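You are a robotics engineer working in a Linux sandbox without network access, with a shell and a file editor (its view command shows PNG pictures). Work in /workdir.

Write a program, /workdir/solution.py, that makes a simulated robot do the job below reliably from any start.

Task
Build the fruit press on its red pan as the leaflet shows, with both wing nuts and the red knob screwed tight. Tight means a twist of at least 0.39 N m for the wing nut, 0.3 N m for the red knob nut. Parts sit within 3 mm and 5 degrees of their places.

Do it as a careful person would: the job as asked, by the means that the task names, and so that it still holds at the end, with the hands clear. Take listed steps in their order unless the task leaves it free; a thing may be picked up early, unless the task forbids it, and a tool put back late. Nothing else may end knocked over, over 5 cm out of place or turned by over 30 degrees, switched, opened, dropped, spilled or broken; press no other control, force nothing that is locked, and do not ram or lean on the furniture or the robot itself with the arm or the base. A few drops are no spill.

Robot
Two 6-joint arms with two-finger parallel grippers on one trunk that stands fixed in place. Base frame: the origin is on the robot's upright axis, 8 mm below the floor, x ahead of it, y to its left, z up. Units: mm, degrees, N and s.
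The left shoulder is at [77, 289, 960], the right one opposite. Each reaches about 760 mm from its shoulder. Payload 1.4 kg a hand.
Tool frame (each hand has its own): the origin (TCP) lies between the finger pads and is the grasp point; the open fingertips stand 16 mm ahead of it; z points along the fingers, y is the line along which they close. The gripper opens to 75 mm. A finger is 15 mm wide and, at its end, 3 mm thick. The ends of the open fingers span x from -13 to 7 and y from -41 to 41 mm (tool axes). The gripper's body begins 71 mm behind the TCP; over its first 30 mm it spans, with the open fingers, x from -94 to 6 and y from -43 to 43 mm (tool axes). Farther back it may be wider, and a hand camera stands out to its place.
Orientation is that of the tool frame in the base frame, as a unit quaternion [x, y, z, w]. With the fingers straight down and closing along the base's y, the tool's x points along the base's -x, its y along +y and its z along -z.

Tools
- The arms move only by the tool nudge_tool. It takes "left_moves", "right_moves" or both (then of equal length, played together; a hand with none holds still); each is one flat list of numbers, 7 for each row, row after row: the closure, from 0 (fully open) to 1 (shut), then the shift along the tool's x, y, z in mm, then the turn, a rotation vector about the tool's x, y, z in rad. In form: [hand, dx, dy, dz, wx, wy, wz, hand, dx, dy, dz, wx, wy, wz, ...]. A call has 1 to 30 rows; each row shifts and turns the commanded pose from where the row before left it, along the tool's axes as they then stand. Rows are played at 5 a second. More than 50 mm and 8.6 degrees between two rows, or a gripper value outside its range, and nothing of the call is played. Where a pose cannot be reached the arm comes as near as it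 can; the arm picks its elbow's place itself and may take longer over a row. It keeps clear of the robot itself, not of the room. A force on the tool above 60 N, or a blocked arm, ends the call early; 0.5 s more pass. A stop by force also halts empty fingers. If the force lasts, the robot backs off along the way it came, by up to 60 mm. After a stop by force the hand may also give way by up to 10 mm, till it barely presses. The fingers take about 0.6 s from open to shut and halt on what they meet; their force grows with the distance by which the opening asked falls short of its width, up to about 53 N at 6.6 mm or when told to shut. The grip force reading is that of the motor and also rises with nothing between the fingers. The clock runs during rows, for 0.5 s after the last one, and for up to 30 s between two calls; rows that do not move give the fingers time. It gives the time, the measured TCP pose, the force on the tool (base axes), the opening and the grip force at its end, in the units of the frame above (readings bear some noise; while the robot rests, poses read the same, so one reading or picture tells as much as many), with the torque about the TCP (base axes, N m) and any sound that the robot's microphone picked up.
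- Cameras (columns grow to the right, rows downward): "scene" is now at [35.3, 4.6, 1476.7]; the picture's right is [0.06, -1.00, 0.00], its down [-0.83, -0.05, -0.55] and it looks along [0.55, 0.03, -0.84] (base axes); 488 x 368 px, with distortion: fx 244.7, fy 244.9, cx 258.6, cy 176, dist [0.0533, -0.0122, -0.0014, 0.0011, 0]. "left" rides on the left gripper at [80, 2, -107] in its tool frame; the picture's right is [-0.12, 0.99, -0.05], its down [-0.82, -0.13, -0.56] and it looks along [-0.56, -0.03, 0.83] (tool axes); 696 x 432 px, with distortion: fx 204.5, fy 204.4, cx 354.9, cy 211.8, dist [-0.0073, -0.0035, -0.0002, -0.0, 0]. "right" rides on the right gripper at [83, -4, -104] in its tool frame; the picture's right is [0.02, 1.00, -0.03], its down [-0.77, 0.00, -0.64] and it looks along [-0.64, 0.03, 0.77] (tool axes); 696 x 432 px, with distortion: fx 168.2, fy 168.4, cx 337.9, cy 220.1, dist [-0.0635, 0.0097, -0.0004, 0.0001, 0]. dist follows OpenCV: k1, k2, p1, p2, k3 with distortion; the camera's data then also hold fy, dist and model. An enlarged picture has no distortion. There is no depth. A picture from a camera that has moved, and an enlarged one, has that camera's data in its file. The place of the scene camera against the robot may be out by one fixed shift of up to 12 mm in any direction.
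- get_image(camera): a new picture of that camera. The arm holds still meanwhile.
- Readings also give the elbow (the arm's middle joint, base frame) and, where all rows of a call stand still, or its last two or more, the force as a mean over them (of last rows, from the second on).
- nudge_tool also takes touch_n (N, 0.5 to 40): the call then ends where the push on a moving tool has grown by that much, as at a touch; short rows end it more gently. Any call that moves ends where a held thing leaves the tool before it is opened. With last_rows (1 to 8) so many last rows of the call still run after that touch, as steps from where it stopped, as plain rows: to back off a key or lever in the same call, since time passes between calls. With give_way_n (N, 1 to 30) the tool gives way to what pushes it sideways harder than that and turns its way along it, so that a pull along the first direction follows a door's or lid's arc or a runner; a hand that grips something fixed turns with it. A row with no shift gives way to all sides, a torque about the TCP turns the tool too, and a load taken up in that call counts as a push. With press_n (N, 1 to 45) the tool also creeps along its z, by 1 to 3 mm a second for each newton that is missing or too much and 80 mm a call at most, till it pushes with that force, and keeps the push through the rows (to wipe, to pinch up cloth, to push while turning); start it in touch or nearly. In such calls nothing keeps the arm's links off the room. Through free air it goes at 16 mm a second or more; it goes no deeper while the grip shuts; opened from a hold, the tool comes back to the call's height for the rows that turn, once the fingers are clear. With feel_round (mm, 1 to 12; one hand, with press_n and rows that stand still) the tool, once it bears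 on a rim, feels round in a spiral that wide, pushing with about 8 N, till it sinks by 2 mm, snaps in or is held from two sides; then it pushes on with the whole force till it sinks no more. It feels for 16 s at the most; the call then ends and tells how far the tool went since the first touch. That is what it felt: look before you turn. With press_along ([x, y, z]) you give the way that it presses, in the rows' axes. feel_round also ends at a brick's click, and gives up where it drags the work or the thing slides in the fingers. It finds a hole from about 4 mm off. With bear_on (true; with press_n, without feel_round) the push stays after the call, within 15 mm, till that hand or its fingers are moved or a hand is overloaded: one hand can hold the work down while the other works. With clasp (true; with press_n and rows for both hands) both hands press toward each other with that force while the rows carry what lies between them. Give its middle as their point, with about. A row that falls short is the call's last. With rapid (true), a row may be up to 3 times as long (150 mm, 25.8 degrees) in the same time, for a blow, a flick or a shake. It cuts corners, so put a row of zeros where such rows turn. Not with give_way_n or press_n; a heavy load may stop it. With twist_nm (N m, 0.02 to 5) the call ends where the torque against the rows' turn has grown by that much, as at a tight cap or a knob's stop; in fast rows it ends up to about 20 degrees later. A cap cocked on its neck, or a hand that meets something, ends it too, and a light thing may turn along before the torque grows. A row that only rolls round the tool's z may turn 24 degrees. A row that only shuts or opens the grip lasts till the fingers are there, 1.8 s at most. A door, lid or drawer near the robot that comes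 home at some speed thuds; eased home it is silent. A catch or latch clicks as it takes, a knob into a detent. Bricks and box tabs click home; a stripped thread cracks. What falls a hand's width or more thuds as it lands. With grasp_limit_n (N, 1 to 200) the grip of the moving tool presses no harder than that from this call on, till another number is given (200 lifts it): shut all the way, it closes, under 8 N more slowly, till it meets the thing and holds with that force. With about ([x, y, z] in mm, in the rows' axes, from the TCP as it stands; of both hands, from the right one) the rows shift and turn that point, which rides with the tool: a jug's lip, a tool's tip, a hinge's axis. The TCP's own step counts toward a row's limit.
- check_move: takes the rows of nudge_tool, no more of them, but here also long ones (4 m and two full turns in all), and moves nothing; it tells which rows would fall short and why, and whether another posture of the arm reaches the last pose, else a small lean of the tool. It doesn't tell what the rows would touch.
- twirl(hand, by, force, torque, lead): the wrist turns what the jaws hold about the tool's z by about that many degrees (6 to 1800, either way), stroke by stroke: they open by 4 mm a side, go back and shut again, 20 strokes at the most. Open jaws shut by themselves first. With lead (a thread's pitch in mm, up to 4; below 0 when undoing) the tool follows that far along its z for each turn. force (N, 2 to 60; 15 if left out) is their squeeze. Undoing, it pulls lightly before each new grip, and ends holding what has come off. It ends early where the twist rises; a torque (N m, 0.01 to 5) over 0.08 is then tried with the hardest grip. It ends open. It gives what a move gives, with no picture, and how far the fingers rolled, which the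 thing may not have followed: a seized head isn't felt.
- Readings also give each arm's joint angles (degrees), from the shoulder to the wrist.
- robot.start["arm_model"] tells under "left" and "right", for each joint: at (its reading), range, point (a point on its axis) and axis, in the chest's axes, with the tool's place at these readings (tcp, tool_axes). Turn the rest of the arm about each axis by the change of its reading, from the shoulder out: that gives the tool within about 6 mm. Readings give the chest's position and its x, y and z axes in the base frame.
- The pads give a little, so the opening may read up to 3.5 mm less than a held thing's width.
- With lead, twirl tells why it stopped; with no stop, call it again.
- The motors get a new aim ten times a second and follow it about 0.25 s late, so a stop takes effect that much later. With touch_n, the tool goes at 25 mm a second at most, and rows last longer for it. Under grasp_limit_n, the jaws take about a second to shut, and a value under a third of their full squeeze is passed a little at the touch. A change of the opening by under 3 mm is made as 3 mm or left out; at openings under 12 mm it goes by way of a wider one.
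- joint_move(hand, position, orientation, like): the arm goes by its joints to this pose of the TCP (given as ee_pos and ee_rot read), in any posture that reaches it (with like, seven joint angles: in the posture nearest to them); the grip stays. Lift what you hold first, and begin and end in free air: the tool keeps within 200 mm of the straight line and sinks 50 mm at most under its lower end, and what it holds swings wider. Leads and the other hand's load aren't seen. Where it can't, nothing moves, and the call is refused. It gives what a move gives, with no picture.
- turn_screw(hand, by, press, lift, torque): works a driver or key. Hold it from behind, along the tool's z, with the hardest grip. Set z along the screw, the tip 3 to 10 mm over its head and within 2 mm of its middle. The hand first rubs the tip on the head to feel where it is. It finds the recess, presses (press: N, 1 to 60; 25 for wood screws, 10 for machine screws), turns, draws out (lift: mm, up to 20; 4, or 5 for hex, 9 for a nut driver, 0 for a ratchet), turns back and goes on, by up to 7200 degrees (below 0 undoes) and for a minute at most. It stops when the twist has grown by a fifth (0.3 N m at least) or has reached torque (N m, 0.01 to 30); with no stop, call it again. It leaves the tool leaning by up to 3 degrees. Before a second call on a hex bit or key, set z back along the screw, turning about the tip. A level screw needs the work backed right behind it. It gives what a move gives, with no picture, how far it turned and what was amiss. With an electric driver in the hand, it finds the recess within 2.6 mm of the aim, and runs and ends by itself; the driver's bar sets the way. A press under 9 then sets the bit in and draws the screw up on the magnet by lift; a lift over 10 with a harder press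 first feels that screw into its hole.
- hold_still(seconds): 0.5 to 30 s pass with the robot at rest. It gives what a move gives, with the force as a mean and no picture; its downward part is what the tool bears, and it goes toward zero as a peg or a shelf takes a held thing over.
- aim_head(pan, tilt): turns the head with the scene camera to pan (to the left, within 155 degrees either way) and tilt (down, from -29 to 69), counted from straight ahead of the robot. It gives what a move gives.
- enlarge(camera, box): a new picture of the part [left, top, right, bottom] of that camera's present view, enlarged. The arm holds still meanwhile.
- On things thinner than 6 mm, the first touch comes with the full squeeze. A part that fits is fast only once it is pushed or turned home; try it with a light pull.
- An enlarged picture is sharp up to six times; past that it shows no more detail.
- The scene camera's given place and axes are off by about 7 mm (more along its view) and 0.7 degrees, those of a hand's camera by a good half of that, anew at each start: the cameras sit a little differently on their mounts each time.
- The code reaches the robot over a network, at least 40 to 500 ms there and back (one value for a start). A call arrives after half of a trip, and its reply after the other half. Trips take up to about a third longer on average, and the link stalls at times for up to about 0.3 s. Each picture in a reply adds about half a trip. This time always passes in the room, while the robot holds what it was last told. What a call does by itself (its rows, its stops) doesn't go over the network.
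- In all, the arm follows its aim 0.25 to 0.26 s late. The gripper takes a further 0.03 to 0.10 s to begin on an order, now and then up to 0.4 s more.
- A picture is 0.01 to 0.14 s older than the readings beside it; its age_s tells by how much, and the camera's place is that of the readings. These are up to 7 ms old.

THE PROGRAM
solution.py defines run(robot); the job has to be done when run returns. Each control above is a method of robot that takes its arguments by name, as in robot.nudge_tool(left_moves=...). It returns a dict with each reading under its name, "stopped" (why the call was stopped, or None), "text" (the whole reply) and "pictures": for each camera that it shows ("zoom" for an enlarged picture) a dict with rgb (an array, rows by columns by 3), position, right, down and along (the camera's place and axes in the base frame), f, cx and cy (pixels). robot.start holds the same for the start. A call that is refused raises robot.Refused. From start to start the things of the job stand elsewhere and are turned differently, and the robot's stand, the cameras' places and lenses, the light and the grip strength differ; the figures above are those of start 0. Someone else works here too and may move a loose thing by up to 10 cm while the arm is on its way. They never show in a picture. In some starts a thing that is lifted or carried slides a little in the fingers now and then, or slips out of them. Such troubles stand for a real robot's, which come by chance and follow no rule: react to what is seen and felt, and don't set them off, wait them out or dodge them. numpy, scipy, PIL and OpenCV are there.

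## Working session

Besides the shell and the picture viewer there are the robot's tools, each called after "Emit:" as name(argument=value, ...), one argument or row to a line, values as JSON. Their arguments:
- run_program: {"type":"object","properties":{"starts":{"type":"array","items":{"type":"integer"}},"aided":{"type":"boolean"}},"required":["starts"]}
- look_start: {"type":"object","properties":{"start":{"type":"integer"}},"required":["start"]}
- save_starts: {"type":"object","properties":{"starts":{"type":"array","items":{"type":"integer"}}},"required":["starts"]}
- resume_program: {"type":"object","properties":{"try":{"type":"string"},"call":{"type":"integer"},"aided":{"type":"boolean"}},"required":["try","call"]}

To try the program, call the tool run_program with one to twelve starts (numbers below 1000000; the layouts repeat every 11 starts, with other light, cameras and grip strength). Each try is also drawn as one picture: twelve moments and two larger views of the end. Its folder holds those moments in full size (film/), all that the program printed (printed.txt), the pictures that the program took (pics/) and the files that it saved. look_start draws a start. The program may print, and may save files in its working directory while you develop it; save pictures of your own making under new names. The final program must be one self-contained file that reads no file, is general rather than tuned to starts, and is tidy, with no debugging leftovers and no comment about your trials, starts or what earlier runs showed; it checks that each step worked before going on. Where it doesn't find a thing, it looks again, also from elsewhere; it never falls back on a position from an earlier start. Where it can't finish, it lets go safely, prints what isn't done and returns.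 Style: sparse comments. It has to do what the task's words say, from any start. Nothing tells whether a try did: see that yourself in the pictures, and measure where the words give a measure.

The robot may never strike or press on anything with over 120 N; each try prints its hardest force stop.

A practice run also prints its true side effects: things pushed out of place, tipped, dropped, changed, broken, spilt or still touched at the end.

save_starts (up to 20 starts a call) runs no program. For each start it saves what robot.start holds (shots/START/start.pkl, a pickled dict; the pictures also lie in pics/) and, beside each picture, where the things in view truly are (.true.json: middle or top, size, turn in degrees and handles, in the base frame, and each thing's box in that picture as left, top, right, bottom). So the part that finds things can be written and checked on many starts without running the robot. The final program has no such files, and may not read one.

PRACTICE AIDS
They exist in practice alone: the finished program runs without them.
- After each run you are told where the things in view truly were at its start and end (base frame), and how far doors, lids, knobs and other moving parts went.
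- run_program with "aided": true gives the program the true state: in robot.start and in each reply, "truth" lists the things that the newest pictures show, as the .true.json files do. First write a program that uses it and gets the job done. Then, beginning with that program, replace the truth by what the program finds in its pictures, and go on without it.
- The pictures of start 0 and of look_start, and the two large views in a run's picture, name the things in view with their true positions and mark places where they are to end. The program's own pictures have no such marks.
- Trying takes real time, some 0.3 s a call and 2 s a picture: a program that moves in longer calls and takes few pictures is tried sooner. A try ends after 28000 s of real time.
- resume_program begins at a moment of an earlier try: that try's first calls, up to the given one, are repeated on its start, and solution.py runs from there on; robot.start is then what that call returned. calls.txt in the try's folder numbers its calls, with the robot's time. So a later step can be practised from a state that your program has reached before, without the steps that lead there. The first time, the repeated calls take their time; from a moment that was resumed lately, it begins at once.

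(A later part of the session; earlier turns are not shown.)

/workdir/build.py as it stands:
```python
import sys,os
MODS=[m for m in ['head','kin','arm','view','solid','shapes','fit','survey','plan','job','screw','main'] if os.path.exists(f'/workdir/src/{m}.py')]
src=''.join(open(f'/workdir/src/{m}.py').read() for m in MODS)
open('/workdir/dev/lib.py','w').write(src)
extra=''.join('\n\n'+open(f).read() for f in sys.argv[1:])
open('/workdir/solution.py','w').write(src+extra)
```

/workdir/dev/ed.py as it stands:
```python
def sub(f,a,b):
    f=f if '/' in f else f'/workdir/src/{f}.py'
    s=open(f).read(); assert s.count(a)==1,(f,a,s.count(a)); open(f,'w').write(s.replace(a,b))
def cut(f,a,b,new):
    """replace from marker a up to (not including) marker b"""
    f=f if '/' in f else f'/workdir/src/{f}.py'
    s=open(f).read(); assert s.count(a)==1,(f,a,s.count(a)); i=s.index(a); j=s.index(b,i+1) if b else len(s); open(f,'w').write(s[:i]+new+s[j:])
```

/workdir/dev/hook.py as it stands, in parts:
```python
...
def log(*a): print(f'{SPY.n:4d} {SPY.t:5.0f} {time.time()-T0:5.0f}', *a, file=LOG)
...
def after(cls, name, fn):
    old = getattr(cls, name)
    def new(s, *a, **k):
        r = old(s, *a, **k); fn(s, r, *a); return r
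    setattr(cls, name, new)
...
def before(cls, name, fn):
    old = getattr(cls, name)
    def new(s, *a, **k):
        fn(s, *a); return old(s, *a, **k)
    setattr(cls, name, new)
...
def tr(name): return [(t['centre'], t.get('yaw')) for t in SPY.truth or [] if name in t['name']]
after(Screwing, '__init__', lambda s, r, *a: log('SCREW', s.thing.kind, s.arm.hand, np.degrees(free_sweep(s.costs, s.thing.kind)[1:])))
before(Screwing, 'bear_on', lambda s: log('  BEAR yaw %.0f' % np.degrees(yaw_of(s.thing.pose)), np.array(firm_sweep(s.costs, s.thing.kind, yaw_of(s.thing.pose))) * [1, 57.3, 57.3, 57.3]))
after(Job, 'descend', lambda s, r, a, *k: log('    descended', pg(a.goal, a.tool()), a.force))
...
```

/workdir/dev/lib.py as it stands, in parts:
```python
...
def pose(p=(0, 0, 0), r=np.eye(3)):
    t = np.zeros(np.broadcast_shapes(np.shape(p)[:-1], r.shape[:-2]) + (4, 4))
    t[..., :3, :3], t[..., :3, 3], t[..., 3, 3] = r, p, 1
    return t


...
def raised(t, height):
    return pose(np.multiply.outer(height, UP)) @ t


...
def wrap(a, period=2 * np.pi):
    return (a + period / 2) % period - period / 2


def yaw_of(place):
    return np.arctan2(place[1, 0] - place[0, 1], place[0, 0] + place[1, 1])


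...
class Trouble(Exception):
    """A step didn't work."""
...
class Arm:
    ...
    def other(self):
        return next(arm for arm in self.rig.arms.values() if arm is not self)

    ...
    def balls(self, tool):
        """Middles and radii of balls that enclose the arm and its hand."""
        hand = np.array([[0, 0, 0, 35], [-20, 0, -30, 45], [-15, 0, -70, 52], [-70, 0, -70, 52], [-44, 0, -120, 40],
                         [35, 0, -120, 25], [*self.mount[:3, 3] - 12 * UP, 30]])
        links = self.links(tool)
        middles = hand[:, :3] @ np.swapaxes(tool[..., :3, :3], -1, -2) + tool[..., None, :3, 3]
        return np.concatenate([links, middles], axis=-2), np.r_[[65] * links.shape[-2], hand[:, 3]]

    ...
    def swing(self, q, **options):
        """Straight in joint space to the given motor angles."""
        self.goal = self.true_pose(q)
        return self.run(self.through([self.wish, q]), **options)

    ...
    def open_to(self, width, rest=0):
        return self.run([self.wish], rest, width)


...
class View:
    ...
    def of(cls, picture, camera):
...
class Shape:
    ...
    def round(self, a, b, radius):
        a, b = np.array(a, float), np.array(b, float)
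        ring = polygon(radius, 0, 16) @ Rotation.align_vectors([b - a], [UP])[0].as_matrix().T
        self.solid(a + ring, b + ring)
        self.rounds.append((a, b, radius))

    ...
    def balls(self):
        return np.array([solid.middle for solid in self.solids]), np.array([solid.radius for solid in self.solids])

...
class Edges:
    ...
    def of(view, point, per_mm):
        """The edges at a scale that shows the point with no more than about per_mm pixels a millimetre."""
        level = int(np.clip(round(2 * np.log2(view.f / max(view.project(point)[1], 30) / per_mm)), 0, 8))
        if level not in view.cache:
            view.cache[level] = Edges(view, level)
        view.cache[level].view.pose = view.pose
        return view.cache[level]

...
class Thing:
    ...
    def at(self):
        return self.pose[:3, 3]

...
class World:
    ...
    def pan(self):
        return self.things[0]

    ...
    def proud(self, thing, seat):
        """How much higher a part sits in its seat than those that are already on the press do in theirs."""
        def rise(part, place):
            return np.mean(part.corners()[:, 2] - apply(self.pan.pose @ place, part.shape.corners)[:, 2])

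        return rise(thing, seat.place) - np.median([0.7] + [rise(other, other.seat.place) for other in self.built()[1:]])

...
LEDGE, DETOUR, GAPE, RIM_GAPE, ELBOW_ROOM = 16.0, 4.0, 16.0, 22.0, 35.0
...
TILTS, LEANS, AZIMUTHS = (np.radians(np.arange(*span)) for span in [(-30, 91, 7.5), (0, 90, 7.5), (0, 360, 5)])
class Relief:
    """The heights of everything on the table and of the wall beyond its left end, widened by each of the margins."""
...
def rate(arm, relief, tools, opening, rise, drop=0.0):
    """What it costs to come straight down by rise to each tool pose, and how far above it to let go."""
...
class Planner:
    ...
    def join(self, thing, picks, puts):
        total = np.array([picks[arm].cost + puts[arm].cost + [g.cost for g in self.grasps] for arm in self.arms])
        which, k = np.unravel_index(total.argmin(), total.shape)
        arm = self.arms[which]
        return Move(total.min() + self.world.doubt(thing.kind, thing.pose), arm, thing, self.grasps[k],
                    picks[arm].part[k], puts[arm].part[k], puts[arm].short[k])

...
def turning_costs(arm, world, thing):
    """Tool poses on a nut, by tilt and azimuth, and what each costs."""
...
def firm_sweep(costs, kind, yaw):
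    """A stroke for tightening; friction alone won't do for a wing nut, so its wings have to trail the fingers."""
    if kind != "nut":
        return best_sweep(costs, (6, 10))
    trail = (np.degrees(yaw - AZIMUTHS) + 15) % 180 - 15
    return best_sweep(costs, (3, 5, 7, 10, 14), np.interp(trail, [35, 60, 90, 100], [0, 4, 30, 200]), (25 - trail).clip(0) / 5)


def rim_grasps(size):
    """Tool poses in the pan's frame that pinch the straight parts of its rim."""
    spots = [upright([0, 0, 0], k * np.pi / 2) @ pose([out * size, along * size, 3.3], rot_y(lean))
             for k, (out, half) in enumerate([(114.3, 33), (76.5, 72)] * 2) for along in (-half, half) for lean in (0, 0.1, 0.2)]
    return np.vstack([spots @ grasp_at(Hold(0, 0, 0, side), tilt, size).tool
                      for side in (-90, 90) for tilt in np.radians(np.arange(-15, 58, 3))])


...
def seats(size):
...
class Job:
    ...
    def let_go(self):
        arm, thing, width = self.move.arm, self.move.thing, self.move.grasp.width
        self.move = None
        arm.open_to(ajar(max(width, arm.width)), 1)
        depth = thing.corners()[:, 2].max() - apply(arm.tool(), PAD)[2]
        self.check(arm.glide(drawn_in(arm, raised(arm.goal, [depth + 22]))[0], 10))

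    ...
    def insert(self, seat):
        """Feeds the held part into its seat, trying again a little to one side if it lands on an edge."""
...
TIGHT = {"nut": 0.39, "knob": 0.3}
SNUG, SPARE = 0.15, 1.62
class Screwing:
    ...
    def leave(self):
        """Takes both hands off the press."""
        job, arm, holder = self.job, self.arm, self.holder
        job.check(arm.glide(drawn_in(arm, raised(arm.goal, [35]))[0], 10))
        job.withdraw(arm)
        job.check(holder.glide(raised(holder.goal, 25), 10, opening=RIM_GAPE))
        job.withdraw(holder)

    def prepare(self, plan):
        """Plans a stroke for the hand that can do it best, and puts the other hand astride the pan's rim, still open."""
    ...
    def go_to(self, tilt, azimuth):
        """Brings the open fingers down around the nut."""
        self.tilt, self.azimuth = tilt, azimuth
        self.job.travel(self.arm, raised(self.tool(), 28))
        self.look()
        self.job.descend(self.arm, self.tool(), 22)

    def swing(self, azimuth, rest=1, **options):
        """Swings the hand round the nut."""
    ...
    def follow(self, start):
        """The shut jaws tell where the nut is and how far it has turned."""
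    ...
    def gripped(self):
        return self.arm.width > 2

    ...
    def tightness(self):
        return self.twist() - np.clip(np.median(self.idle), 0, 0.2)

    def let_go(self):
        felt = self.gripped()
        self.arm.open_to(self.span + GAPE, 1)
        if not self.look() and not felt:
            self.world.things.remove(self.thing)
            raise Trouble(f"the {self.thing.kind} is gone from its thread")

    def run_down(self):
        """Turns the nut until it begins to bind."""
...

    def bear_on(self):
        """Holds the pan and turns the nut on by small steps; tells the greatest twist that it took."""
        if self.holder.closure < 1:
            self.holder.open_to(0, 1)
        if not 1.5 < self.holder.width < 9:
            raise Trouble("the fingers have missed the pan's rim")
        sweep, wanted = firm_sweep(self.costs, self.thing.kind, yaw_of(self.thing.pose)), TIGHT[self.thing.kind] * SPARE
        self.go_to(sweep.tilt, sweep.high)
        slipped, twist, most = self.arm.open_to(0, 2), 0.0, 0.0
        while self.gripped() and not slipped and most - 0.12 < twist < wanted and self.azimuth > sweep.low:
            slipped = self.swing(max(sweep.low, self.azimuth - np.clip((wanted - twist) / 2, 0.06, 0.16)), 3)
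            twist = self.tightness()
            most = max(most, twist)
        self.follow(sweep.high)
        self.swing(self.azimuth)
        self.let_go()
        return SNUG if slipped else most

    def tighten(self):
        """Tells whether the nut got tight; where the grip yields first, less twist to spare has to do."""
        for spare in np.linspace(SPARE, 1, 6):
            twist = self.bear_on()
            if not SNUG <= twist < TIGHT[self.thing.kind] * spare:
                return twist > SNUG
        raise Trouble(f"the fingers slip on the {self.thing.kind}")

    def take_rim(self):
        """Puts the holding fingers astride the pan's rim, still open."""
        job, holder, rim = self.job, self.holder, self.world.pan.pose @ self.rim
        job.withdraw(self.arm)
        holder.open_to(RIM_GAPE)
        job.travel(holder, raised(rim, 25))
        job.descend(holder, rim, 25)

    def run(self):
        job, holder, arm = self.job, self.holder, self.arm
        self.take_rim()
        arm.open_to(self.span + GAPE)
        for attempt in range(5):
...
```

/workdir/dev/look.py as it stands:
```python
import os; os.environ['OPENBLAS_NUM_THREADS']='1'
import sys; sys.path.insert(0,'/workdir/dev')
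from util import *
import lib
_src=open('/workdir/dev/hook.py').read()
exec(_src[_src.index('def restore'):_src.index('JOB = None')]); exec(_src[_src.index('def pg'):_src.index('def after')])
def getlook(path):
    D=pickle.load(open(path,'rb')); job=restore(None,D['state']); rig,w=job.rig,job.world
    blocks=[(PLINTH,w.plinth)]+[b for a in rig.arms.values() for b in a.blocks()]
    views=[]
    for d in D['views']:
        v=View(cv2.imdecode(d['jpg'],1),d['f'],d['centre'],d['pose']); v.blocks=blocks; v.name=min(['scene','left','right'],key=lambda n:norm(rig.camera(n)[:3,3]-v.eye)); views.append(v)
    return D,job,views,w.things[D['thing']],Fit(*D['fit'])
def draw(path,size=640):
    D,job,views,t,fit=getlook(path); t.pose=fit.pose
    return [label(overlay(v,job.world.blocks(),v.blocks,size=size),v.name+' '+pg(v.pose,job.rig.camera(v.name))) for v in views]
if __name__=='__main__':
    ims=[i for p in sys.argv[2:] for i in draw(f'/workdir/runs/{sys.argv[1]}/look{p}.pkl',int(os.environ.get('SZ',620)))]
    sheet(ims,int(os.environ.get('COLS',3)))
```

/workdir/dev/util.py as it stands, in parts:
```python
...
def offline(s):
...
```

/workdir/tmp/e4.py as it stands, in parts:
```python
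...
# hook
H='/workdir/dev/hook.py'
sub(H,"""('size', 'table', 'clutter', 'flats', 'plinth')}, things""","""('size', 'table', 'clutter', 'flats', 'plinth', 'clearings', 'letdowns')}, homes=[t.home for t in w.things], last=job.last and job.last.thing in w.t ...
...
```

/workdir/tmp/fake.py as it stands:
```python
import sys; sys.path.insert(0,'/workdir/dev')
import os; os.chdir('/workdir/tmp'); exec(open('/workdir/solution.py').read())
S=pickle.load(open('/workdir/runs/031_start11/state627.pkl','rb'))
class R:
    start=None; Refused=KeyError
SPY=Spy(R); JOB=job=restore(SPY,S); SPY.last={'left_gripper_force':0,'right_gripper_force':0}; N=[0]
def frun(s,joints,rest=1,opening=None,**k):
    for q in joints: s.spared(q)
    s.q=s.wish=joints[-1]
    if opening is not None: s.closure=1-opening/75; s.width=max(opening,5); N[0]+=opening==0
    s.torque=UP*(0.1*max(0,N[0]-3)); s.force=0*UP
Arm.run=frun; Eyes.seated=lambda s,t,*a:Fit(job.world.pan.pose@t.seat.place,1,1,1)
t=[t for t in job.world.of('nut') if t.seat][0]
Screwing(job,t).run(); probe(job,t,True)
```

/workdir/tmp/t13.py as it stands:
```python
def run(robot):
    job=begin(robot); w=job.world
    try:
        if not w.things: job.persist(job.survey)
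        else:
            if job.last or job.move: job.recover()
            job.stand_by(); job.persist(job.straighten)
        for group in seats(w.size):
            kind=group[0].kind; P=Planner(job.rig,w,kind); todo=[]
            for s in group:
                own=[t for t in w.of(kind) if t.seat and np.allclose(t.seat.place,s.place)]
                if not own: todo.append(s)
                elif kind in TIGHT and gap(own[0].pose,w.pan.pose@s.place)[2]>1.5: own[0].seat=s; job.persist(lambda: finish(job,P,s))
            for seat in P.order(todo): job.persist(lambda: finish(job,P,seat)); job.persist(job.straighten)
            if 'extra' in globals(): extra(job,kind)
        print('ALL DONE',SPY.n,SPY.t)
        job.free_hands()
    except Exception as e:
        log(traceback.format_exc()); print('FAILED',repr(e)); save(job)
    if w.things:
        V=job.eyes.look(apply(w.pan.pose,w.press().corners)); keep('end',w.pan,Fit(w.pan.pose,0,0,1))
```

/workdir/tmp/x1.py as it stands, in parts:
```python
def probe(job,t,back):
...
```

```bash
cd /workdir && cat src/head.py src/arm.py && cat dev/ed.py
```

```text
"""Builds the fruit press shown on the leaflet."""
import contextlib
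import functools
import itertools
from typing import NamedTuple

import cv2
import numpy as np
from scipy import ndimage, sparse
from scipy.spatial import ConvexHull
from scipy.spatial.distance import cdist
from scipy.spatial.transform import Rotation



class Trouble(Exception):
    """A step didn't work."""


PLAY = np.radians(0.09)
DRAG = np.radians([0.21, 0.25, 0.13, 0.13, 0.24, 0.25])
STIFFNESS = np.array([75, 75, 75, 10, 10, 10])
CREEP = np.radians(0.05)
RUN_UP = np.radians([0.2, 0, 0, 0, 0.4, 0.4])
JOINT_LOW = np.radians([-140, -60, 28, -85, -80, -115])
JOINT_HIGH = np.radians([140, 110, 168, 85, 80, 115])
STAND_FRONT, STAND_TOP = 166.0, 861.0


def sag(hand, q):
    """How far the links hang beyond the motors' readings."""
    tool, points, axes = chain(hand, q)
    masses = [(1, 1.5, (points[1] + points[2]) / 2), (2, 1.0, (points[2] + points[3]) / 2),
              (3, 0.45, points[3]), (4, 0.4, points[4]), (5, 1.0, points[4] + 60 * tool[:3, 2])]
    torque = np.zeros(6)
    for last, mass, at in masses:
        lever = at - points[:last + 1]
        torque[:last + 1] += 0.00981 * mass * (axes[:last + 1, 1] * lever[:, 0] - axes[:last + 1, 0] * lever[:, 1])
    angles = torque * [0, 0.035, 0, 0.29, 0.6, 0]
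    angles[4] += 0.1 * np.tanh(torque[4] / 0.05)
    return np.radians(angles)


def fused_joints(hand, reply):
    """Joint angles from the rounded joint and pose readings together."""
    q = read_joints(hand, reply)
    tool, points, axes = chain(hand, q)
    jacobian = np.vstack([np.cross(axes, tool[:3, 3] - points).T, axes.T, np.eye(6)])
    weight = 1 / np.r_[[0.12] * 3, [0.0007] * 3, [0.0006] * 6]
    miss = np.r_[gap(read_pose(hand, reply), tool), np.zeros(6)]
    return q + np.linalg.lstsq(jacobian * weight[:, None], miss * weight, rcond=None)[0]


def camera_pose(picture):
    u, _, v = np.linalg.svd(np.column_stack([picture["right"], picture["down"], picture["along"]]))
    return pose(picture["position"], u @ v)


def eased(count):
    """Fractions of a path that start and end slowly."""
    speed = np.minimum(1, np.minimum(np.arange(1, count + 1), np.arange(count, 0, -1)) / 2.5)
    return np.cumsum(speed) / speed.sum()


class Arm:
    """One arm: what it is told, what it reads, and the calibrated model of where it truly is."""

    def __init__(self, rig, hand):
        self.rig, self.hand = rig, hand
        start = rig.robot.start
        self.q = self.wish = fused_joints(hand, start)
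        self.aim = self.goal = fk(hand, self.q)
        self.offset, self.base = np.zeros(6), np.eye(4)
        self.mount = inv(self.aim) @ camera_pose(start["pictures"][hand])
        self.palm = palm_shape(self.mount[:3, 3])
        self.bias, self.way = np.zeros(6), np.zeros(6)
        self.slack, self.closure, self.width = 0.0, 0.0, start[hand + "_width"]
        self.force, self.torque = np.zeros(3), np.zeros(3)

    @property
    def other(self):
        return next(arm for arm in self.rig.arms.values() if arm is not self)

    def true_joints(self, q, slack=0.0):
        return q + self.offset + sag(self.hand, q + self.offset) + [slack, 0, 0, 0, 0, 0]

    def true_pose(self, q, slack=0.0):
        return self.base @ fk(self.hand, self.true_joints(q, slack))

    def tool(self):
        return self.true_pose(self.q, self.slack)

    def posture(self, tool):
        return ik(self.hand, inv(self.base) @ tool)

    def joints_for(self, tool):
        q = self.posture(tool)[0]
        return q - self.offset - sag(self.hand, q)

    def margin(self, tool):
        """Degrees left to the nearest joint limit or to full stretch; negative when out of reach."""
        q = self.posture(tool)[0] - self.offset
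        return np.degrees(np.minimum(q - JOINT_LOW, JOINT_HIGH - q).min(axis=-1))

    def skin(self, opening):
        """Points all over the hand."""
        return np.vstack([self.palm.skin] + [apply(at, shape.skin) for shape, at in jaws(np.eye(4), opening)])

    def spared(self, q):
        """The nearest motor angles that keep the hand as far from the robot's stand as the robot demands."""
        tool = fk(self.hand, q + self.bias)
        if tool[0, 3] > 350:
            return q
        x, y, z = apply(tool, self.skin(self.width)).T
        inside = (x < STAND_FRONT) & (np.abs(y) < 440) & (z > STAND_TOP - 80) & (z < STAND_TOP)
        out, up = STAND_FRONT - x[inside].min(initial=STAND_FRONT), STAND_TOP - z[inside].min(initial=STAND_TOP)
        return ik(self.hand, pose([out, 0, 0] if out < up else up * UP) @ tool)[0] - self.bias if out else q

    def links(self, tool):
        """Points along the middle of the upper arm, the forearm and the wrist."""
        _, points, axes = chain(self.hand, self.posture(tool)[0])
        shoulder, elbow, bend, wrist = np.moveaxis(points[..., 1:5, :], -2, 0)
        ends = [(shoulder, elbow), (elbow, bend), (bend, wrist), (wrist - 60 * axes[..., 4, :], wrist + 60 * axes[..., 4, :])]
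        return apply(self.base, np.concatenate([np.linspace(a, b, 8, axis=-2) for a, b in ends], axis=-2)[..., 3:, :])

    def balls(self, tool):
        """Middles and radii of balls that enclose the arm and its hand."""
        hand = np.array([[0, 0, 0, 35], [-20, 0, -30, 45], [-15, 0, -70, 52], [-70, 0, -70, 52], [-44, 0, -120, 40],
                         [35, 0, -120, 25], [*self.mount[:3, 3] - 12 * UP, 30]])
        links = self.links(tool)
        middles = hand[:, :3] @ np.swapaxes(tool[..., :3, :3], -1, -2) + tool[..., None, :3, 3]
        return np.concatenate([links, middles], axis=-2), np.r_[[65] * links.shape[-2], hand[:, 3]]

    def room(self, tools, balls):
        """For each tool pose, how far the arm would be from the other arm's balls."""
        middles, radii = self.balls(tools)
        apart = (cdist(middles.reshape(-1, 3), balls[0]) - balls[1]).min(axis=1)
        return (apart.reshape(middles.shape[:-1]) - radii).min(axis=-1)

    def blocks(self):
        tool = self.tool()
        return jaws(tool, self.width) + [(self.palm, tool)] + [(LINK, pose(p)) for p in self.links(tool)[::2]]

    def note(self, reply, passed=()):
        q = fused_joints(self.hand, reply)
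        last = self.q[0]
        for angle in [a for a in passed if abs(a - q[0]) > 6 * PLAY] + [q[0]]:
            self.slack = float(np.clip(self.slack - (angle - last), -PLAY, PLAY))
            last = angle
        self.q = q
        self.width = reply[self.hand + "_width"]
        self.force = np.array(reply[self.hand + "_ft_force"])
        self.torque = np.array(reply[self.hand + "_ft_torque"])

    def trim(self):
        """Puts part of the joints' present lag down to their load, so that further rows make up for it."""
        lag = self.wish - self.q - [self.slack, 0, 0, 0, 0, 0]
        self.bias = self.bias + np.clip(lag * np.interp(np.abs(lag), [0.003, 0.015], [0.35, 0.9]), -0.04, 0.04)

    def run(self, joints, rest=1, opening=None, **options):
        """Sets the jaws, then plays motor joint angles, leading each joint by its friction; tells why it stopped, if it did."""
        robot, joints = self.rig.robot, list(joints) + [joints[-1]] * rest
        for first in range(0, len(joints), 29):
            rows, batch, before = [], joints[first:first + 29], (self.aim, self.wish, self.way, self.closure)
            if opening is not None and not first:
                self.closure = float(np.clip(1 - opening / 75, 0, 1))
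                rows = [self.closure] + [0] * 6
            for q in map(self.spared, batch):
                self.way = np.where(np.abs(q - self.wish) > CREEP, np.sign(q - self.wish), self.way)
                step = inv(self.aim) @ fk(self.hand, q + self.bias + DRAG * self.way)
                shift, turn = step[:3, 3].round(1), rotvec(step[:3, :3]).round(3)
                rows += [self.closure, *shift, *turn]
                self.aim, self.wish = self.aim @ pose(shift, rot(turn)), q
            try:
                reply = robot.nudge_tool(**{self.hand + "_moves": [float(x) for x in rows]}, **options)
            except robot.Refused as refusal:
                self.aim, self.wish, self.way, self.closure = before
                raise Trouble(f"a move was refused ({refusal})")
            self.rig.note(reply, self, [q[0] for q in batch])
            amiss = "out of reach" in reply["text"] or "leant on" in reply["text"]
            if amiss or reply["stopped"]:
                self.aim, self.wish, self.goal = fk(self.hand, self.q), self.q, self.tool()
                self.bias, self.way = np.zeros(6), np.zeros(6)
            if amiss:
                with contextlib.suppress(robot.Refused):
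                    self.rig.note(robot.joint_move(hand=self.hand, position=reply[self.hand + "_ee_pos"],
                                                   orientation=reply[self.hand + "_ee_rot"],
                                                   like=reply[self.hand + "_joint angles"]))
                raise Trouble("the arm fell short or touched something")
            if reply["stopped"]:
                return reply["stopped"]
        return None

    def rows(self, path, speed=38.0, turn=0.115):
        """Motor joint angles along path(0..1), within so many mm and rad a row."""
        marks = np.linspace(0, 1, 31)
        poses = fk(self.hand, np.array([path(s) for s in marks]))
        steps = np.array([gap(b, a) for a, b in zip(poses, poses[1:])])
        total = np.r_[0, np.cumsum(np.maximum(norm(steps[:, :3]) / speed, norm(steps[:, 3:]) / turn) + 1e-6)]
        count = int(np.ceil(total[-1] + min(1.8, total[-1] * 1.2) + 0.01))
        return [path(s) for s in np.interp(eased(count) * total[-1], total, marks)]

    def line(self, start, end, speed=38.0):
        step = gap(end, start)
        return self.rows(lambda s: self.joints_for(nudged(start, s * step)), speed)

    def through(self, stops):
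        marks = np.linspace(0, 1, len(stops))
        return self.rows(lambda s: np.array([np.interp(s, marks, angles) for angles in np.transpose(stops)]))

    def swing(self, q, **options):
        """Straight in joint space to the given motor angles."""
        self.goal = self.true_pose(q)
        return self.run(self.through([self.wish, q]), **options)

    def glide(self, target, speed=20.0, **options):
        """In a straight line to a true tool pose."""
        start, self.goal = self.true_pose(self.wish), target
        return self.run(self.line(start, target, speed), **options)

    def miss(self, points=None):
        """How far points that ride with the tool still are from these goals."""
        points = self.goal[:3, 3] if points is None else points
        return points - apply(self.tool() @ inv(self.goal), points)

    def settle(self, target, within=0.8, points=None):
        """Brings the tool down to a pose in free air, each joint always from the same side."""
        self.goal, q = target, self.joints_for(target)
        back = self.joints_for(raised(target, 8)) + RUN_UP - q
        for _ in range(4):
            self.trim()
            if self.run(self.through([self.wish, q + back]) + [q + back * s for s in (1, 0.6, 0.3, 0.1, 0)], 0):
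                raise Trouble("the hand met something")
            if norm(self.miss(points) * [1, 1, 0.3]).max() < within:
                break

    def lead(self, point, force, torque=(0, 0, 0)):
        """By how much the joints must be told to go on to exert a force at a point, and a torque."""
        _, points, axes = chain(self.hand, self.true_joints(self.q))
        return ((np.cross(point - apply(self.base, points), force) / 1000 + torque) * axes).sum(axis=1) / STIFFNESS

    def shake(self, point, force):
        """Where the tool is held up above its goal, bears straight down on a point and rocks."""
        resting = self.joints_for(raised(self.goal, -self.miss(point)[2]))
        pushes = [0 * UP, -UP / 3, -2 * UP / 3, *np.tile(polygon(0.22, -1, 6), (2, 1)), -2 * UP / 3, -UP / 3]
        return self.run([resting + self.lead(point, force * push) for push in pushes] + [self.wish])

    def relax(self):
        """Stops pushing against whatever holds the tool."""
        self.glide(self.tool())

    def open_to(self, width, rest=0):
        return self.run([self.wish], rest, width)


class Rig:
    """The robot: both arms and the scene camera."""

    def __init__(self, robot):
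        self.robot = robot
        self.arms = {hand: Arm(self, hand) for hand in SIDE}
        self.scene = camera_pose(robot.start["pictures"]["scene"])
        self.lens = {name: {k: v for k, v in picture.items() if k != "rgb"} | {"size": picture["rgb"].shape[1::-1]}
                     for name, picture in robot.start["pictures"].items()}
        self.reply = robot.start

    def note(self, reply, mover=None, passed=()):
        self.reply = reply
        for arm in self.arms.values():
            arm.note(reply, passed if arm is mover else ())

    def camera(self, name):
        return self.scene if name == "scene" else self.arms[name].tool() @ self.arms[name].mount

    def rebase(self, change):
        self.scene = change @ self.scene
        for arm in self.arms.values():
            arm.base = change @ arm.base
            arm.goal = arm.true_pose(arm.wish)
def sub(f,a,b):
    f=f if '/' in f else f'/workdir/src/{f}.py'
    s=open(f).read(); assert s.count(a)==1,(f,a,s.count(a)); open(f,'w').write(s.replace(a,b))
def cut(f,a,b,new):
    """replace from marker a up to (not including) marker b"""
    f=f if '/' in f else f'/workdir/src/{f}.py'
    s=open(f).read(); assert s.count(a)==1,(f,a,s.count(a)); i=s.index(a); j=s.index(b,i+1) if b else len(s); open(f,'w').write(s[:i]+new+s[j:])
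```

```bash
cd /workdir && python3 - <<'EOF'
import sys; sys.path.insert(0,'dev')
from ed import *
cut('screw','    def bear_on(self):',None,'''    def bear_on(self):
        """Holds the pan and turns the nut on by small steps; tells the greatest twist that it took."""
        kind, yaw = self.thing.kind, yaw_of(self.thing.pose)
        sweep, wanted = self.prepare(lambda costs: firm_sweep(costs, kind, yaw)), TIGHT[kind] * SPARE
        if self.holder.closure < 1:
            self.holder.open_to(0, 1)
        if not 1.5 < self.holder.width < 9:
            raise Trouble("the fingers have missed the pan's rim")
        self.go_to(sweep.tilt, sweep.high)
        slipped, twist, most = self.arm.open_to(0, 2), 0.0, 0.0
        while self.gripped() and not slipped and most - 0.12 < twist < wanted and self.azimuth > sweep.low:
            slipped = self.swing(max(sweep.low, self.azimuth - np.clip((wanted - twist) / 2, 0.06, 0.16)), 3)
            twist = self.tightness() * (self.arm.width > 14)
            most = max(most, twist)
        self.follow(sweep.high)
        self.swing(self.azimuth)
        wedged = self.tightness() > 0.25
        self.let_go()
        return SNUG if slipped or wedged else most

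    def tighten(self):
        """Tells whether the nut got tight; where the grip yields first, less twist to spare has to do."""
        most = 0.0
        for spare in np.linspace(SPARE, 1.05, 7):
            twist = self.bear_on()
            most = max(most, twist)
            if twist < SNUG or most >= TIGHT[self.thing.kind] * spare:
                return twist >= SNUG
        raise Trouble(f"the fingers slip on the {self.thing.kind}")

    def run(self):
        for attempt in range(5):
            if attempt or self.world.proud(self.thing, self.thing.seat) > 1:
                self.run_down()
            if self.tighten() and self.world.proud(self.thing, self.thing.seat) < 3:
                return self.leave()
        raise Trouble(f"the {self.thing.kind} doesn't get tight")
''')
s=open('dev/hook.py').read().split('\n')
s=[l for l in s if not l.startswith("before(Screwing, 'bear_on'")]
s=["after(Screwing, 'prepare', lambda s, r, p: log('SCREW', s.thing.kind, s.arm.hand, 'yaw %.0f' % np.degrees(yaw_of(s.thing.pose)), np.array(r)*[1,57.3,57.3,57.3], np.array([[x.cost, p(x.costs).cost] for x in s.shares]).ravel()))" if l.startswith("after(Screwing, '__init__'") else l for l in s]
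open('dev/hook.py','w').write('\n'.join(s))
sub('/workdir/tmp/fake.py','; probe(job,t,True)','')
EOF
python3 build.py dev/hook.py tmp/t13.py && time python3 tmp/fake.py && tail -30 tmp/log.txt | cut -c1-200; cat tmp/d5.py
```

```text
0 the fingers slip on the nut
import sys,time,glob; sys.path.insert(0,'dev')
from look import *
def spans(ok):
    az=np.degrees(wrap(AZIMUTHS)); o=np.argsort(az); az=az[o]; ok=ok[o]; out=[]
    for k,g in itertools.groupby(zip(az,ok),key=lambda x:x[1]):
        g=list(g)
        if k: out.append('%.0f..%.0f'%(g[0][0],g[-1][0]))
    return ','.join(out)
for L in range(11):
    rig,w=offline(L); S=seats(w.size); row=[]
    for g,group in enumerate(S[:8]):
        for seat,t in zip(group,w.of(group[0].kind)): t.seat=seat; t.pose=w.pan.pose@seat.place
    for t in w.of('nut'):
        s=f'{t.at[:2].round(0)}'
        for a in rig.arms.values():
            c=turning_costs(a,w,t)[1].reshape(len(LEANS),-1).min(0)
            h=rate(a.other,Relief(w),w.pan.pose@rim_grasps(w.size),RIM_GAPE,35)[0]
            s+=f' {a.hand[0]}:{spans(np.isfinite(c))}(h{np.isfinite(h).sum()})'
        row.append(s.ljust(78))
    print(L,'|'.join(row),flush=True)Traceback (most recent call last):
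  File "/workdir/tmp/fake.py", line 14, in <module>
    Screwing(job,t).run()
    ~~~~~~~~~~~~~~~~~~~^^
  File "<string>", line 2517, in new
  File "<string>", line 2467, in run
  File "<string>", line 2461, in tighten
Trouble: the fingers slip on the nut

real	0m2.215s
user	0m2.344s
sys	0m0.072s
```

```bash
cd /workdir && grep -n "BORE\|BEAR\|SCREW" runs/036_start2*/log.txt | cut -c1-170; grep -B12 "BORE" runs/036_start22/log.txt | cut -c1-170 | head -60
```

```text
runs/036_start22/log.txt:282: 623  1122  1234 SCREW nut right [ 52.5 -15.   75. ]
runs/036_start22/log.txt:343: 674  1280  1508   BEAR yaw 130 [ 7.9 67.5 20.  90. ]
runs/036_start22/log.txt:355: 688  1303  1590   BORE 0.77 held 4.5 [-0.2  0.3 -1.2][-0.1  0.4  0.2] [-0.2  0.8  0.2]
runs/036_start22/log.txt:378: 737  1395  1696 SCREW nut left [ 52.5 -75.   15. ]
runs/036_start22/log.txt:436: 786  1550  2042   BEAR yaw 128 [ 47.3  37.5 305.  320. ]
runs/036_start22/log.txt:448: 800  1571  2115   BORE 0.10 held 5.4 [-0.5  0.1 -1.2][-0.1 -0.3  0.2] [ 2.   1.3 -1.3]
runs/036_start22/log.txt:460: 812  1588  2180   BEAR yaw 122 [ 38.   37.5 -35.   35. ]
runs/036_start22/log.txt:477: 829  1616  2298   BORE 0.65 held 5.4 [ 0.2 -0.5 -1.2][-0.3 -0.8  0.5] [ 1.   0.3 -0.6]
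runs/036_start22/log.txt:509: 896  1732  2440 SCREW knob right [67.5  5.  75. ]
runs/036_start22/log.txt:639: 998  2031  3176   BEAR yaw 83 [ 8.9 60.  10.  60. ]
runs/036_start22/log.txt:654:1015  2056  3264   BORE 0.46 held 4.2 [-0.3 -0.4  0.6][ 0.  -0.   0.2] [-0.7  0.2  0.9]
runs/036_start22/log.txt:655:1015  2056  3264   BEAR yaw 83 [ 8.9 60.  10.  60. ]
runs/036_start22/log.txt:669:1030  2078  3347   BORE 0.58 held 4.2 [-0.5 -0.4  0.8][ 0.  -0.   0.2] [0.1 1.  1.4]
runs/036_start23/log.txt:256: 565  1021  1180 SCREW nut right [ 15. -80. 100.]
runs/036_start23/log.txt:296: 601  1168  1435   BEAR yaw 42 [  5.    7.5 -60.   10. ]
runs/036_start23/log.txt:312: 618  1196  1518   BORE 0.70 held 5.0 [-2.8  0.   0.9][0.  1.9 1.1] [-0.7  1.9  1.6]
runs/036_start23/log.txt:335: 667  1292  1643 SCREW nut left [ 30. -90.   0.]
runs/036_start23/log.txt:402: 722  1484  2050   BEAR yaw 46 [  5.6  37.5 -55.   15. ]
runs/036_start23/log.txt:417: 739  1512  2154   BORE 0.74 held 4.3 [ 0.2  0.6 -0.4][-0.3 -0.1  0.3] [-0.2  1.4  0.1]
runs/036_start23/log.txt:448: 801  1628  2312 SCREW knob right [ 37.5 -30.   90. ]
runs/036_start23/log.txt:539: 874  1897  2943   BEAR yaw 81 [ 8.1 22.5 15.  65. ]
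runs/036_start23/log.txt:554: 891  1924  3044   BORE 0.51 held 5.0 [1.1 0.6 0.2][-0.2 -0.7 -0.5] [ 0.7 -1.9 -0.1]
runs/036_start25/log.txt:303: 675  1499  1523 SCREW nut right [82.5 -5.  85. ]
runs/036_start25/log.txt:382: 740  1718  1944   BEAR yaw -129 [13.6 60.  -5.  30. ]
runs/036_start25/log.txt:396: 756  1750  2074   BORE 0.40 held 4.9 [-1.  -0.7  1.5][-0.1 -0.1 -0.4] [-0.2 -1.3  0.8]
runs/036_start25/log.txt:397: 756  1750  2074   BEAR yaw -161 [ 45.6  75.  -15.   10. ]
runs/036_start25/log.txt:411: 773  1783  2205   BORE 0.53 held 4.9 [-1.2 -0.9  1.5][-0.2 -0.1 -0.4] [ 0.4 -0.5  2.1]
runs/036_start25/log.txt:412: 773  1783  2205   BEAR yaw -170 [48.1 52.5 10.  25. ]
runs/036_start25/log.txt:424: 786  1809  2299   BORE 0.15 held 4.9 [-1.1 -0.7  1.5][-0.1 -0.1 -0.4] [ 0.  -1.2  0.6]
runs/036_start25/log.txt:440: 820  1858  2479 SCREW nut right [75. -5. 85.]
runs/036_start25/log.txt:442: 826  1888  2489   BEAR yaw 176 [33.  82.5 25.  95. ]
runs/036_start25/log.txt:454: 842  1917  2582   BORE 0.21 held 4.6 [-0.2 -0.4 -1.1][ 0.1 -0.2 -0.5] [ 0.1  0.2 -0.1]
runs/036_start25/log.txt:455: 842  1917  2582   BEAR yaw -175 [41.  82.5 25.  95. ]
runs/036_start25/log.txt:467: 855  1943  2665   BORE 0.05 held 4.6 [-0.2 -0.4 -1.1][ 0.1 -0.2 -0.5] [ 1.1 -0.5 -0.4]
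runs/036_start25/log.txt:479: 866  1965  2747   BEAR yaw -173 [48.3 60.   0.  15. ]
runs/036_start25/log.txt:491: 880  1991  2841   BORE 0.33 held 4.6 [-0.2 -0.3 -1.4][ 0.1 -0.2 -0.5] [-0.3 -0.1 -0.9]
runs/036_start25/log.txt:492: 880  1991  2841   BEAR yaw -176 [40.1 82.5 25.  95. ]
runs/036_start25/log.txt:503: 894  2018  2952   BORE 0.93 held 4.6 [-0.2 -0.4 -1.5][ 0.1 -0.2 -0.5] [ 0.7 -0.8  0.3]
runs/036_start25/log.txt:525: 935  2112  3081 SCREW nut left [ 22.5 -60.   30. ]
runs/036_start25/log.txt:592: 990  2310  3424   BEAR yaw -120 [  5.2  22.5 -45.   25. ]
runs/036_start25/log.txt:606:1006  2342  3521   BORE 0.72 held 5.5 [-2.5 -1.  -1.3][-0.1  0.9 -0.1] [1.6 0.1 1.6]
runs/036_start25/log.txt:636:1076  2498  3674 SCREW knob left [ 45. -65.  25.]
runs/036_start25/log.txt:724:1149  2757  4261   BEAR yaw 25 [  7.6  37.5 -45.    5. ]
runs/036_start25/log.txt:738:1166  2790  4379   BORE 0.34 held 5.8 [-2.  -0.7  1.3][-0.3  0.7 -0.1] [ 2.7  1.3 -0.3]
runs/036_start25/log.txt:739:1166  2790  4379   BEAR yaw 112 [  7.6  37.5 -45.    5. ]
runs/036_start25/log.txt:752:1180  2815  4475   BORE 0.53 held 5.8 [-2.1 -0.6  1.4][-0.3  0.7 -0.1] [ 1.4  1.6 -0.3]
runs/036_start26/log.txt:255: 552  1060  1193 SCREW nut left [ 30. -85.   5.]
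runs/036_start26/log.txt:331: 615  1270  1532   BEAR yaw -99 [  9.   37.5 -45.   25. ]
runs/036_start26/log.txt:342: 628  1293  1594   BORE 0.64 held 4.3 [-0.5  1.1  0.3][-0.   0.2 -0.1] [-0.1 -0.6  0.3]
runs/036_start26/log.txt:358: 661  1360  1679 SCREW nut right [ 15. -25.  65.]
runs/036_start26/log.txt:434: 723  1567  2131   BEAR yaw 78 [  5.1  15.  -25.   45. ]
runs/036_start26/log.txt:448: 739  1596  2242   BORE 0.67 held 4.5 [-0.7  0.1  0.4][-0.1  0.3 -0.2] [ 0.8 -1.5  0.4]
runs/036_start26/log.txt:480: 802  1716  2400 SCREW knob right [ 45. -30.  90.]
runs/036_start26/log.txt:556: 866  1941  2891   BEAR yaw 91 [ 7.4 30.  -5.  45. ]
runs/036_start26/log.txt:572: 884  1971  3016   BORE 0.49 held 4.8 [-0.7 -0.2 -0.9][-0.   0.1  0.2] [-1.4  1.7  0.8]
 674  1280  1508   BEAR yaw 130 [ 7.9 67.5 20.  90. ]
 678  1288  1525     anchor q0.54 s0.8 [-0.3 -0.  -0. ][ 0.   0.  -0.1]
 678  1288  1527   SEATED nut q0.60 s1.2 [-0.7 -0.9 -1.6][ 0.9  1.4 37.1]
 678  1288  1527     pan [([570.0, 83.0, 839.0], -97.0)]
 681  1296  1545     descended [ 0.  -0.2 -1.1][ 0.1  0.1 -0.3] [0.  1.  0.8]
 683  1299  1567     swing 81 [ 1.4 -0.9  2.8][-0.2 -0.3 -1.2] [ 2.7 -2.2  1.1] tw 0.50 w 19.8 G 53.2 H [-0.3  0.3  0. ]
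 684  1301  1576     swing 76 [ 2.4 -0.7  2.8][-0.5 -0.4 -1.6] [ 3.4 -1.3  0.7] tw 0.79 w 20.2 G 52.8 H [-0.2  0.3  0.2]
 684  1301  1576   STROKE F [-0.6  0.9 -1.7][ 0.  -0.  25.1]
 685  1302  1581     swing 78 [0.3 0.4 2.8][-0.3 -0.4 -0.3] [ 1.9 -1.4  0.5] tw 0.28 w 20.2 G 53.1 H [-0.2  0.3  0.2]
 688  1303  1589     anchor q0.59 s0.7 [-0.5 -0.4 -0. ][ 0.   0.  -0.2]
 688  1303  1590   SEATED nut q0.69 s1.0 [-0.5 -0.1 -1.7][-0.2  0.5 20.1]
 688  1303  1590     pan [([570.0, 82.0, 839.0], -97.0)]
 688  1303  1590   BORE 0.77 held 4.5 [-0.2  0.3 -1.2][-0.1  0.4  0.2] [-0.2  0.8  0.2]
--
 786  1550  2042   BEAR yaw 128 [ 47.3  37.5 305.  320. ]
 790  1556  2057     anchor q0.60 s0.6 [-0.8 -0.1 -0. ][ 0.  -0.   0.1]
 790  1556  2058   SEATED nut q0.59 s1.4 [ 0.1 -0.7 -1.7][ 0.9  0.7 43.3]
 790  1556  2058     pan [([570.0, 83.0, 839.0], -97.0)]
 793  1563  2081     descended [ 0.3  0.2 -0.2][-0.1  0.  -0.1] [0.1 0.  0.4]
 795  1567  2094     swing 311 [ 0.6 -0.7  0.2][ 0.1 -0.4 -1. ] [-1.   0.2 -0.2] tw 0.11 w 18.2 G 52.8 H [-0.6  0.2  0.2]
 796  1568  2101     swing 305 [ 0.3 -0.4  0.2][ 0.2 -0.1 -0.8] [-1.9 -2.1  0. ] tw 0.12 w 17.9 G 53.2 H [-0.6  0.2  0.2]
 796  1568  2101   STROKE F [ 0.1 -0.7 -1.8][ 0. -0. 29.]
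 797  1569  2106     swing 306 [ 0.4  0.  -0. ][ 0.2  0.1 -0.1] [-0.5  0.5  0.3] tw -0.09 w 17.9 G 53.1 H [-0.5  0.1  0.2]
 800  1571  2114     anchor q0.61 s0.5 [-0.9  0.1 -0. ][ 0.   0.  -0.4]
 800  1571  2115   SEATED nut q0.63 s0.9 [ 0.2  0.1 -1.3][ 0.1  0.3 39.5]
 800  1571  2115     pan [([570.0, 83.0, 839.0], -97.0)]
 800  1571  2115   BORE 0.10 held 5.4 [-0.5  0.1 -1.2][-0.1 -0.3  0.2] [ 2.   1.3 -1.3]
--
 820  1605  2247     swing 26 [ 0.4 -0.9  0.7][-0.1  0.5 -1. ] [ 1.8 -1.1  0.5] tw 0.24 w 41.3 G 52.8 H [-0.4 -0.   0.4]
 821  1607  2255     swing 17 [-0.1 -0.4  0.8][ 0.3  0.9 -2. ] [ 0.4 -0.2  1.4] tw 0.34 w 41.3 G 51.7 H [-0.4 -0.2  0.5]
 822  1609  2262     swing 8 [-0.2 -0.2  1.1][ 0.6  0.6 -2.8] [-0.1 -1.2  2.5] tw 0.49 w 41.6 G 53.4 H [-0.2 -0.3  0.4]
 823  1611  2269     swing 3 [-0.1 -0.2  1.1][ 0.8  0.8 -3.6] [ 0.1 -1.9  3. ] tw 0.60 w 41.3 G 52.8 H [-0.1 -0.3  0.5]
 824  1612  2276     swing -0 [-0.9 -0.1  1.4][ 1.4  0.5 -3.3] [ 0.  -2.  -0.5] tw 0.63 w 41.0 G 51.7 H [ 0.2 -0.5  0.5]
 825  1614  2284     swing -4 [-1.5  0.5  1.5][ 1.9  0.7 -4.1] [-0.4 -0.7  1.4] tw 0.67 w 41.0 G 51.0 H [ 0.2 -0.5  0.5]
 825  1614  2284   STROKE F [-0.6 -0.2 -1. ][ 0. -0.  4.]
 826  1615  2288     swing 1 [-1.4  0.2  1.2][ 1.7  0.6 -0.3] [-2.2  1.7  1.5] tw -0.04 w 41.0 G 51.4 H [ 0.2 -0.5  0.5]
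 829  1616  2296     PRESS MOVED [567.8  77.5 763.8] 83.1
 829  1616  2296     anchor q0.63 s0.5 [ 0. -0.  0.][-0.  0. -0.]
 829  1616  2298   SEATED nut q0.61 s1.4 [-0.5 -0.1 -1.1][ 0.8 -0.5 10.5]
 829  1616  2298     pan [([569.0, 83.0, 839.0], -97.0)]
 829  1616  2298   BORE 0.65 held 5.4 [ 0.2 -0.5 -1.2][-0.3 -0.8  0.5] [ 1.   0.3 -0.6]
--
1002  2036  3192     pan [([569.0, 83.0, 839.0], -97.0)]
1005  2043  3210     descended [-0.1 -0.2 -0.2][ 0.   0.1 -0.1] [0.7 0.5 0.4]
1007  2046  3222     swing 51 [-0.5 -0.5  0.1][-0.6  0.7 -1.2] [1.5 0.5 1.3] tw 0.20 w 28.8 G 52.5 H [-0.3 -0.4  0.2]
1008  2048  3229     swing 42 [-0.4 -0.5  0.1][-0.2  0.4 -1.6] [ 0.1 -0.9  2.6] tw 0.26 w 28.8 G 53.7 H [-0.3 -0.4  0.2]
1009  2050  3237     swing 35 [-0.5 -0.8  0.3][-0.1  0.5 -1.2] [ 1.4 -0.5  0.7] tw 0.30 w 28.5 G 53.3 H [-0.3 -0.3  0.3]
1010  2052  3244     swing 29 [-0.7 -0.7  0.7][-0.2  0.6 -1.9] [ 1.8 -0.8  0. ] tw 0.48 w 28.5 G 53.1 H [-0.3 -0.3  0.3]
1011  2053  3251     swing 25 [-0.6 -0.6  0.7][-0.1  0.5 -2. ] [3.  0.4 0.3] tw 0.34 w 28.5 G 52.6 H [-0.3 -0.3  0.3]
1011  2053  3251   STROKE F [ 0.  -0.6 -0.6][  0.   -0.  -32.8]
1012  2054  3256     swing 27 [-1.5  0.3 -0.4][-0.3  0.6 -0.1] [3.8 3.6 1.3] tw -0.07 w 28.5 G 52.4 H [-0.3 -0.4  0.2]
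1015  2056  3263     anchor q0.46 s0.4 [0.4 0.2 0. ][-0.   0.  -0.1]
1015  2056  3264   SEATED knob q0.47 s1.0 [-1.3  0.5 -1.3][ 1.3  0.9 -0. ]
1015  2056  3264     pan [([569.0, 83.0, 839.0], -97.0)]
1015  2056  3264   BORE 0.46 held 4.2 [-0.3 -0.4  0.6][ 0.  -0.   0.2] [-0.7  0.2  0.9]
--
1018  2060  3279   SEATED knob q0.47 s1.5 [-0.1 -0.5 -0.4][-0.9 -2.7 -0. ]
1018  2060  3279     pan [([569.0, 83.0, 839.0], -97.0)]
1021  2067  3299     descended [-0.7  0.7 -1.4][-0.1  0.1  0.1] [1.2 0.8 0.2]
1023  2070  3314     swing 51 [-0.6 -0.5 -0.8][ 0.1  0.9 -2.2] [-2.2 -3.1  1.5] tw 0.32 w 28.2 G 53.0 H [-0.3 -0.4  0.2]
```

```bash
cd /workdir && sed -i 's/s.width=max(opening,5)/s.width=max(opening,5 if abs(s.tool()[2,3]-job.world.table)<80 else 18.5)/' tmp/fake.py && python3 tmp/fake.py && tail -4 tmp/log.txt | cut -c1-200; cat > tmp/d7.py <<'EOF'
import sys,time,glob; sys.path.insert(0,'dev')
from look import *
def spans(ok):
    az=np.degrees(wrap(AZIMUTHS)); o=np.argsort(az); az=az[o]; ok=ok[o]; out=[]
    for k,g in itertools.groupby(zip(az,ok),key=lambda x:x[1]):
        g=list(g)
        if k: out.append('%.0f..%.0f'%(g[0][0],g[-1][0]))
    return ','.join(out)
for L in range(11):
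    rig,w=offline(L); S=seats(w.size); row=[]
    for g,group in enumerate(S[:8]):
        for seat,t in zip(group,w.of(group[0].kind)): t.seat=seat; t.pose=w.pan.pose@seat.place
    for t in w.of('nut'):
        for a in rig.arms.values():
            turning,effort=turning_costs(a,w,t); c=effort.reshape(len(LEANS),-1).min(0); us=np.isfinite(effort)
            tools=w.pan.pose@rim_grasps(w.size); h=rate(a.other,Relief(w),tools,RIM_GAPE,35)[0]
            best=(-1,'')
            for k in np.flatnonzero(np.isfinite(h))[::3]:
                if not us.any(): break
                room=np.full(len(us),-1e3); room[us]=np.minimum(*[a.room(raised(turning[us],r),a.other.balls(tools[k])) for r in (0,30)])
                ok=(room>35).reshape(len(LEANS),-1).any(0); best=max(best,(ok.sum(),spans(ok)))
            print(L,t.at[:2].round(0),a.hand,spans(np.isfinite(c)),'h',np.isfinite(h).sum(),'with holder',best[1],flush=True)
EOF
python3 tmp/d7.py
```

```text
0 the fingers slip on the nut
0 [561.  -7.] left -80..-80,-70..-70,-60..-55,-45..30 h 39 with holder 
0 [561.  -7.] right -35..95 h 50 with holder -35..95
0 [581. 169.] left -85..35,45..45 h 39 with holder -85..35
0 [581. 169.] right 0..25 h 50 with holder 
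1 [ 379. -245.] left -85..-75,-60..-60,-40..5 h 65 with holder 
1 [ 379. -245.] right -105..125 h 56 with holder -105..125
1 [398. -63.] left -120..25 h 65 with holder -120..25
1 [398. -63.] right -75..-70,-60..150 h 56 with holder 
2 [ 520. -187.] left -20..5 h 50 with holder 
2 [ 520. -187.] right -60..90 h 56 with holder -60..90
2 [478. -13.] left -110..35 h 50 with holder -110..35
2 [478. -13.] right -40..105 h 56 with holder 
3 [589.  55.] left -80..-75,-65..40 h 29 with holder 
3 [589.  55.] right -15..95 h 53 with holder -15..95
3 [521. 232.] left -85..70 h 29 with holder -85..70
3 [521. 232.] right 10..60 h 53 with holder 
4 [ 453. -149.] left -80..15 h 78 with holder 
4 [ 453. -149.] right -90..135 h 60 with holder -90..135
4 [450.  30.] left -105..40 h 78 with holder -105..40
4 [450.  30.] right -30..110 h 60 with holder 80..80
5 [ 518. -252.] left -25..-15 h 34 with holder 
5 [ 518. -252.] right -70..80 h 46 with holder -70..80
5 [485. -69.] left -110..25 h 34 with holder -110..25
5 [485. -69.] right -45..100 h 46 with holder 
6 [ 452. -176.] left -85..-80,-60..-40,-20..15 h 47 with holder -85..-80,-60..-60,-50..-50
6 [ 452. -176.] right -95..130 h 73 with holder -95..130
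6 [399.   4.] left -115..35 h 47 with holder -115..35
6 [399.   4.] right -35..120,155..155 h 73 with holder 
7 [572.  32.] left -80..40 h 36 with holder 
7 [572.  32.] right -20..95 h 64 with holder -20..95
7 [528. 206.] left -85..65 h 36 with holder -85..60
7 [528. 206.] right 0..50 h 64 with holder 
8 [591.  32.] left -70..40 h 37 with holder 
8 [591.  32.] right -30..95 h 42 with holder -30..95
8 [570. 216.] left -80..55 h 37 with holder -80..55
8 [570. 216.] right 15..40 h 42 with holder 
9 [496.  66.] left -100..45 h 41 with holder 
9 [496.  66.] right -25..105 h 62 with holder -25..105
9 [487. 242.] left -105..105 h 41 with holder -105..105
9 [487. 242.] right 10..35 h 62 with holder 
10 [553.  45.] left -80..40 h 39 with holder 
10 [553.  45.] right -30..95 h 50 with holder -30..95
10 [568. 222.] left -80..60 h 39 with holder -80..50
10 [568. 222.] right 20..30 h 50 with holder Traceback (most recent call last):
  File "/workdir/tmp/fake.py", line 14, in <module>
    Screwing(job,t).run()
    ~~~~~~~~~~~~~~~~~~~^^
  File "<string>", line 2517, in new
  File "<string>", line 2467, in run
  File "<string>", line 2461, in tighten
Trouble: the fingers slip on the nut
```

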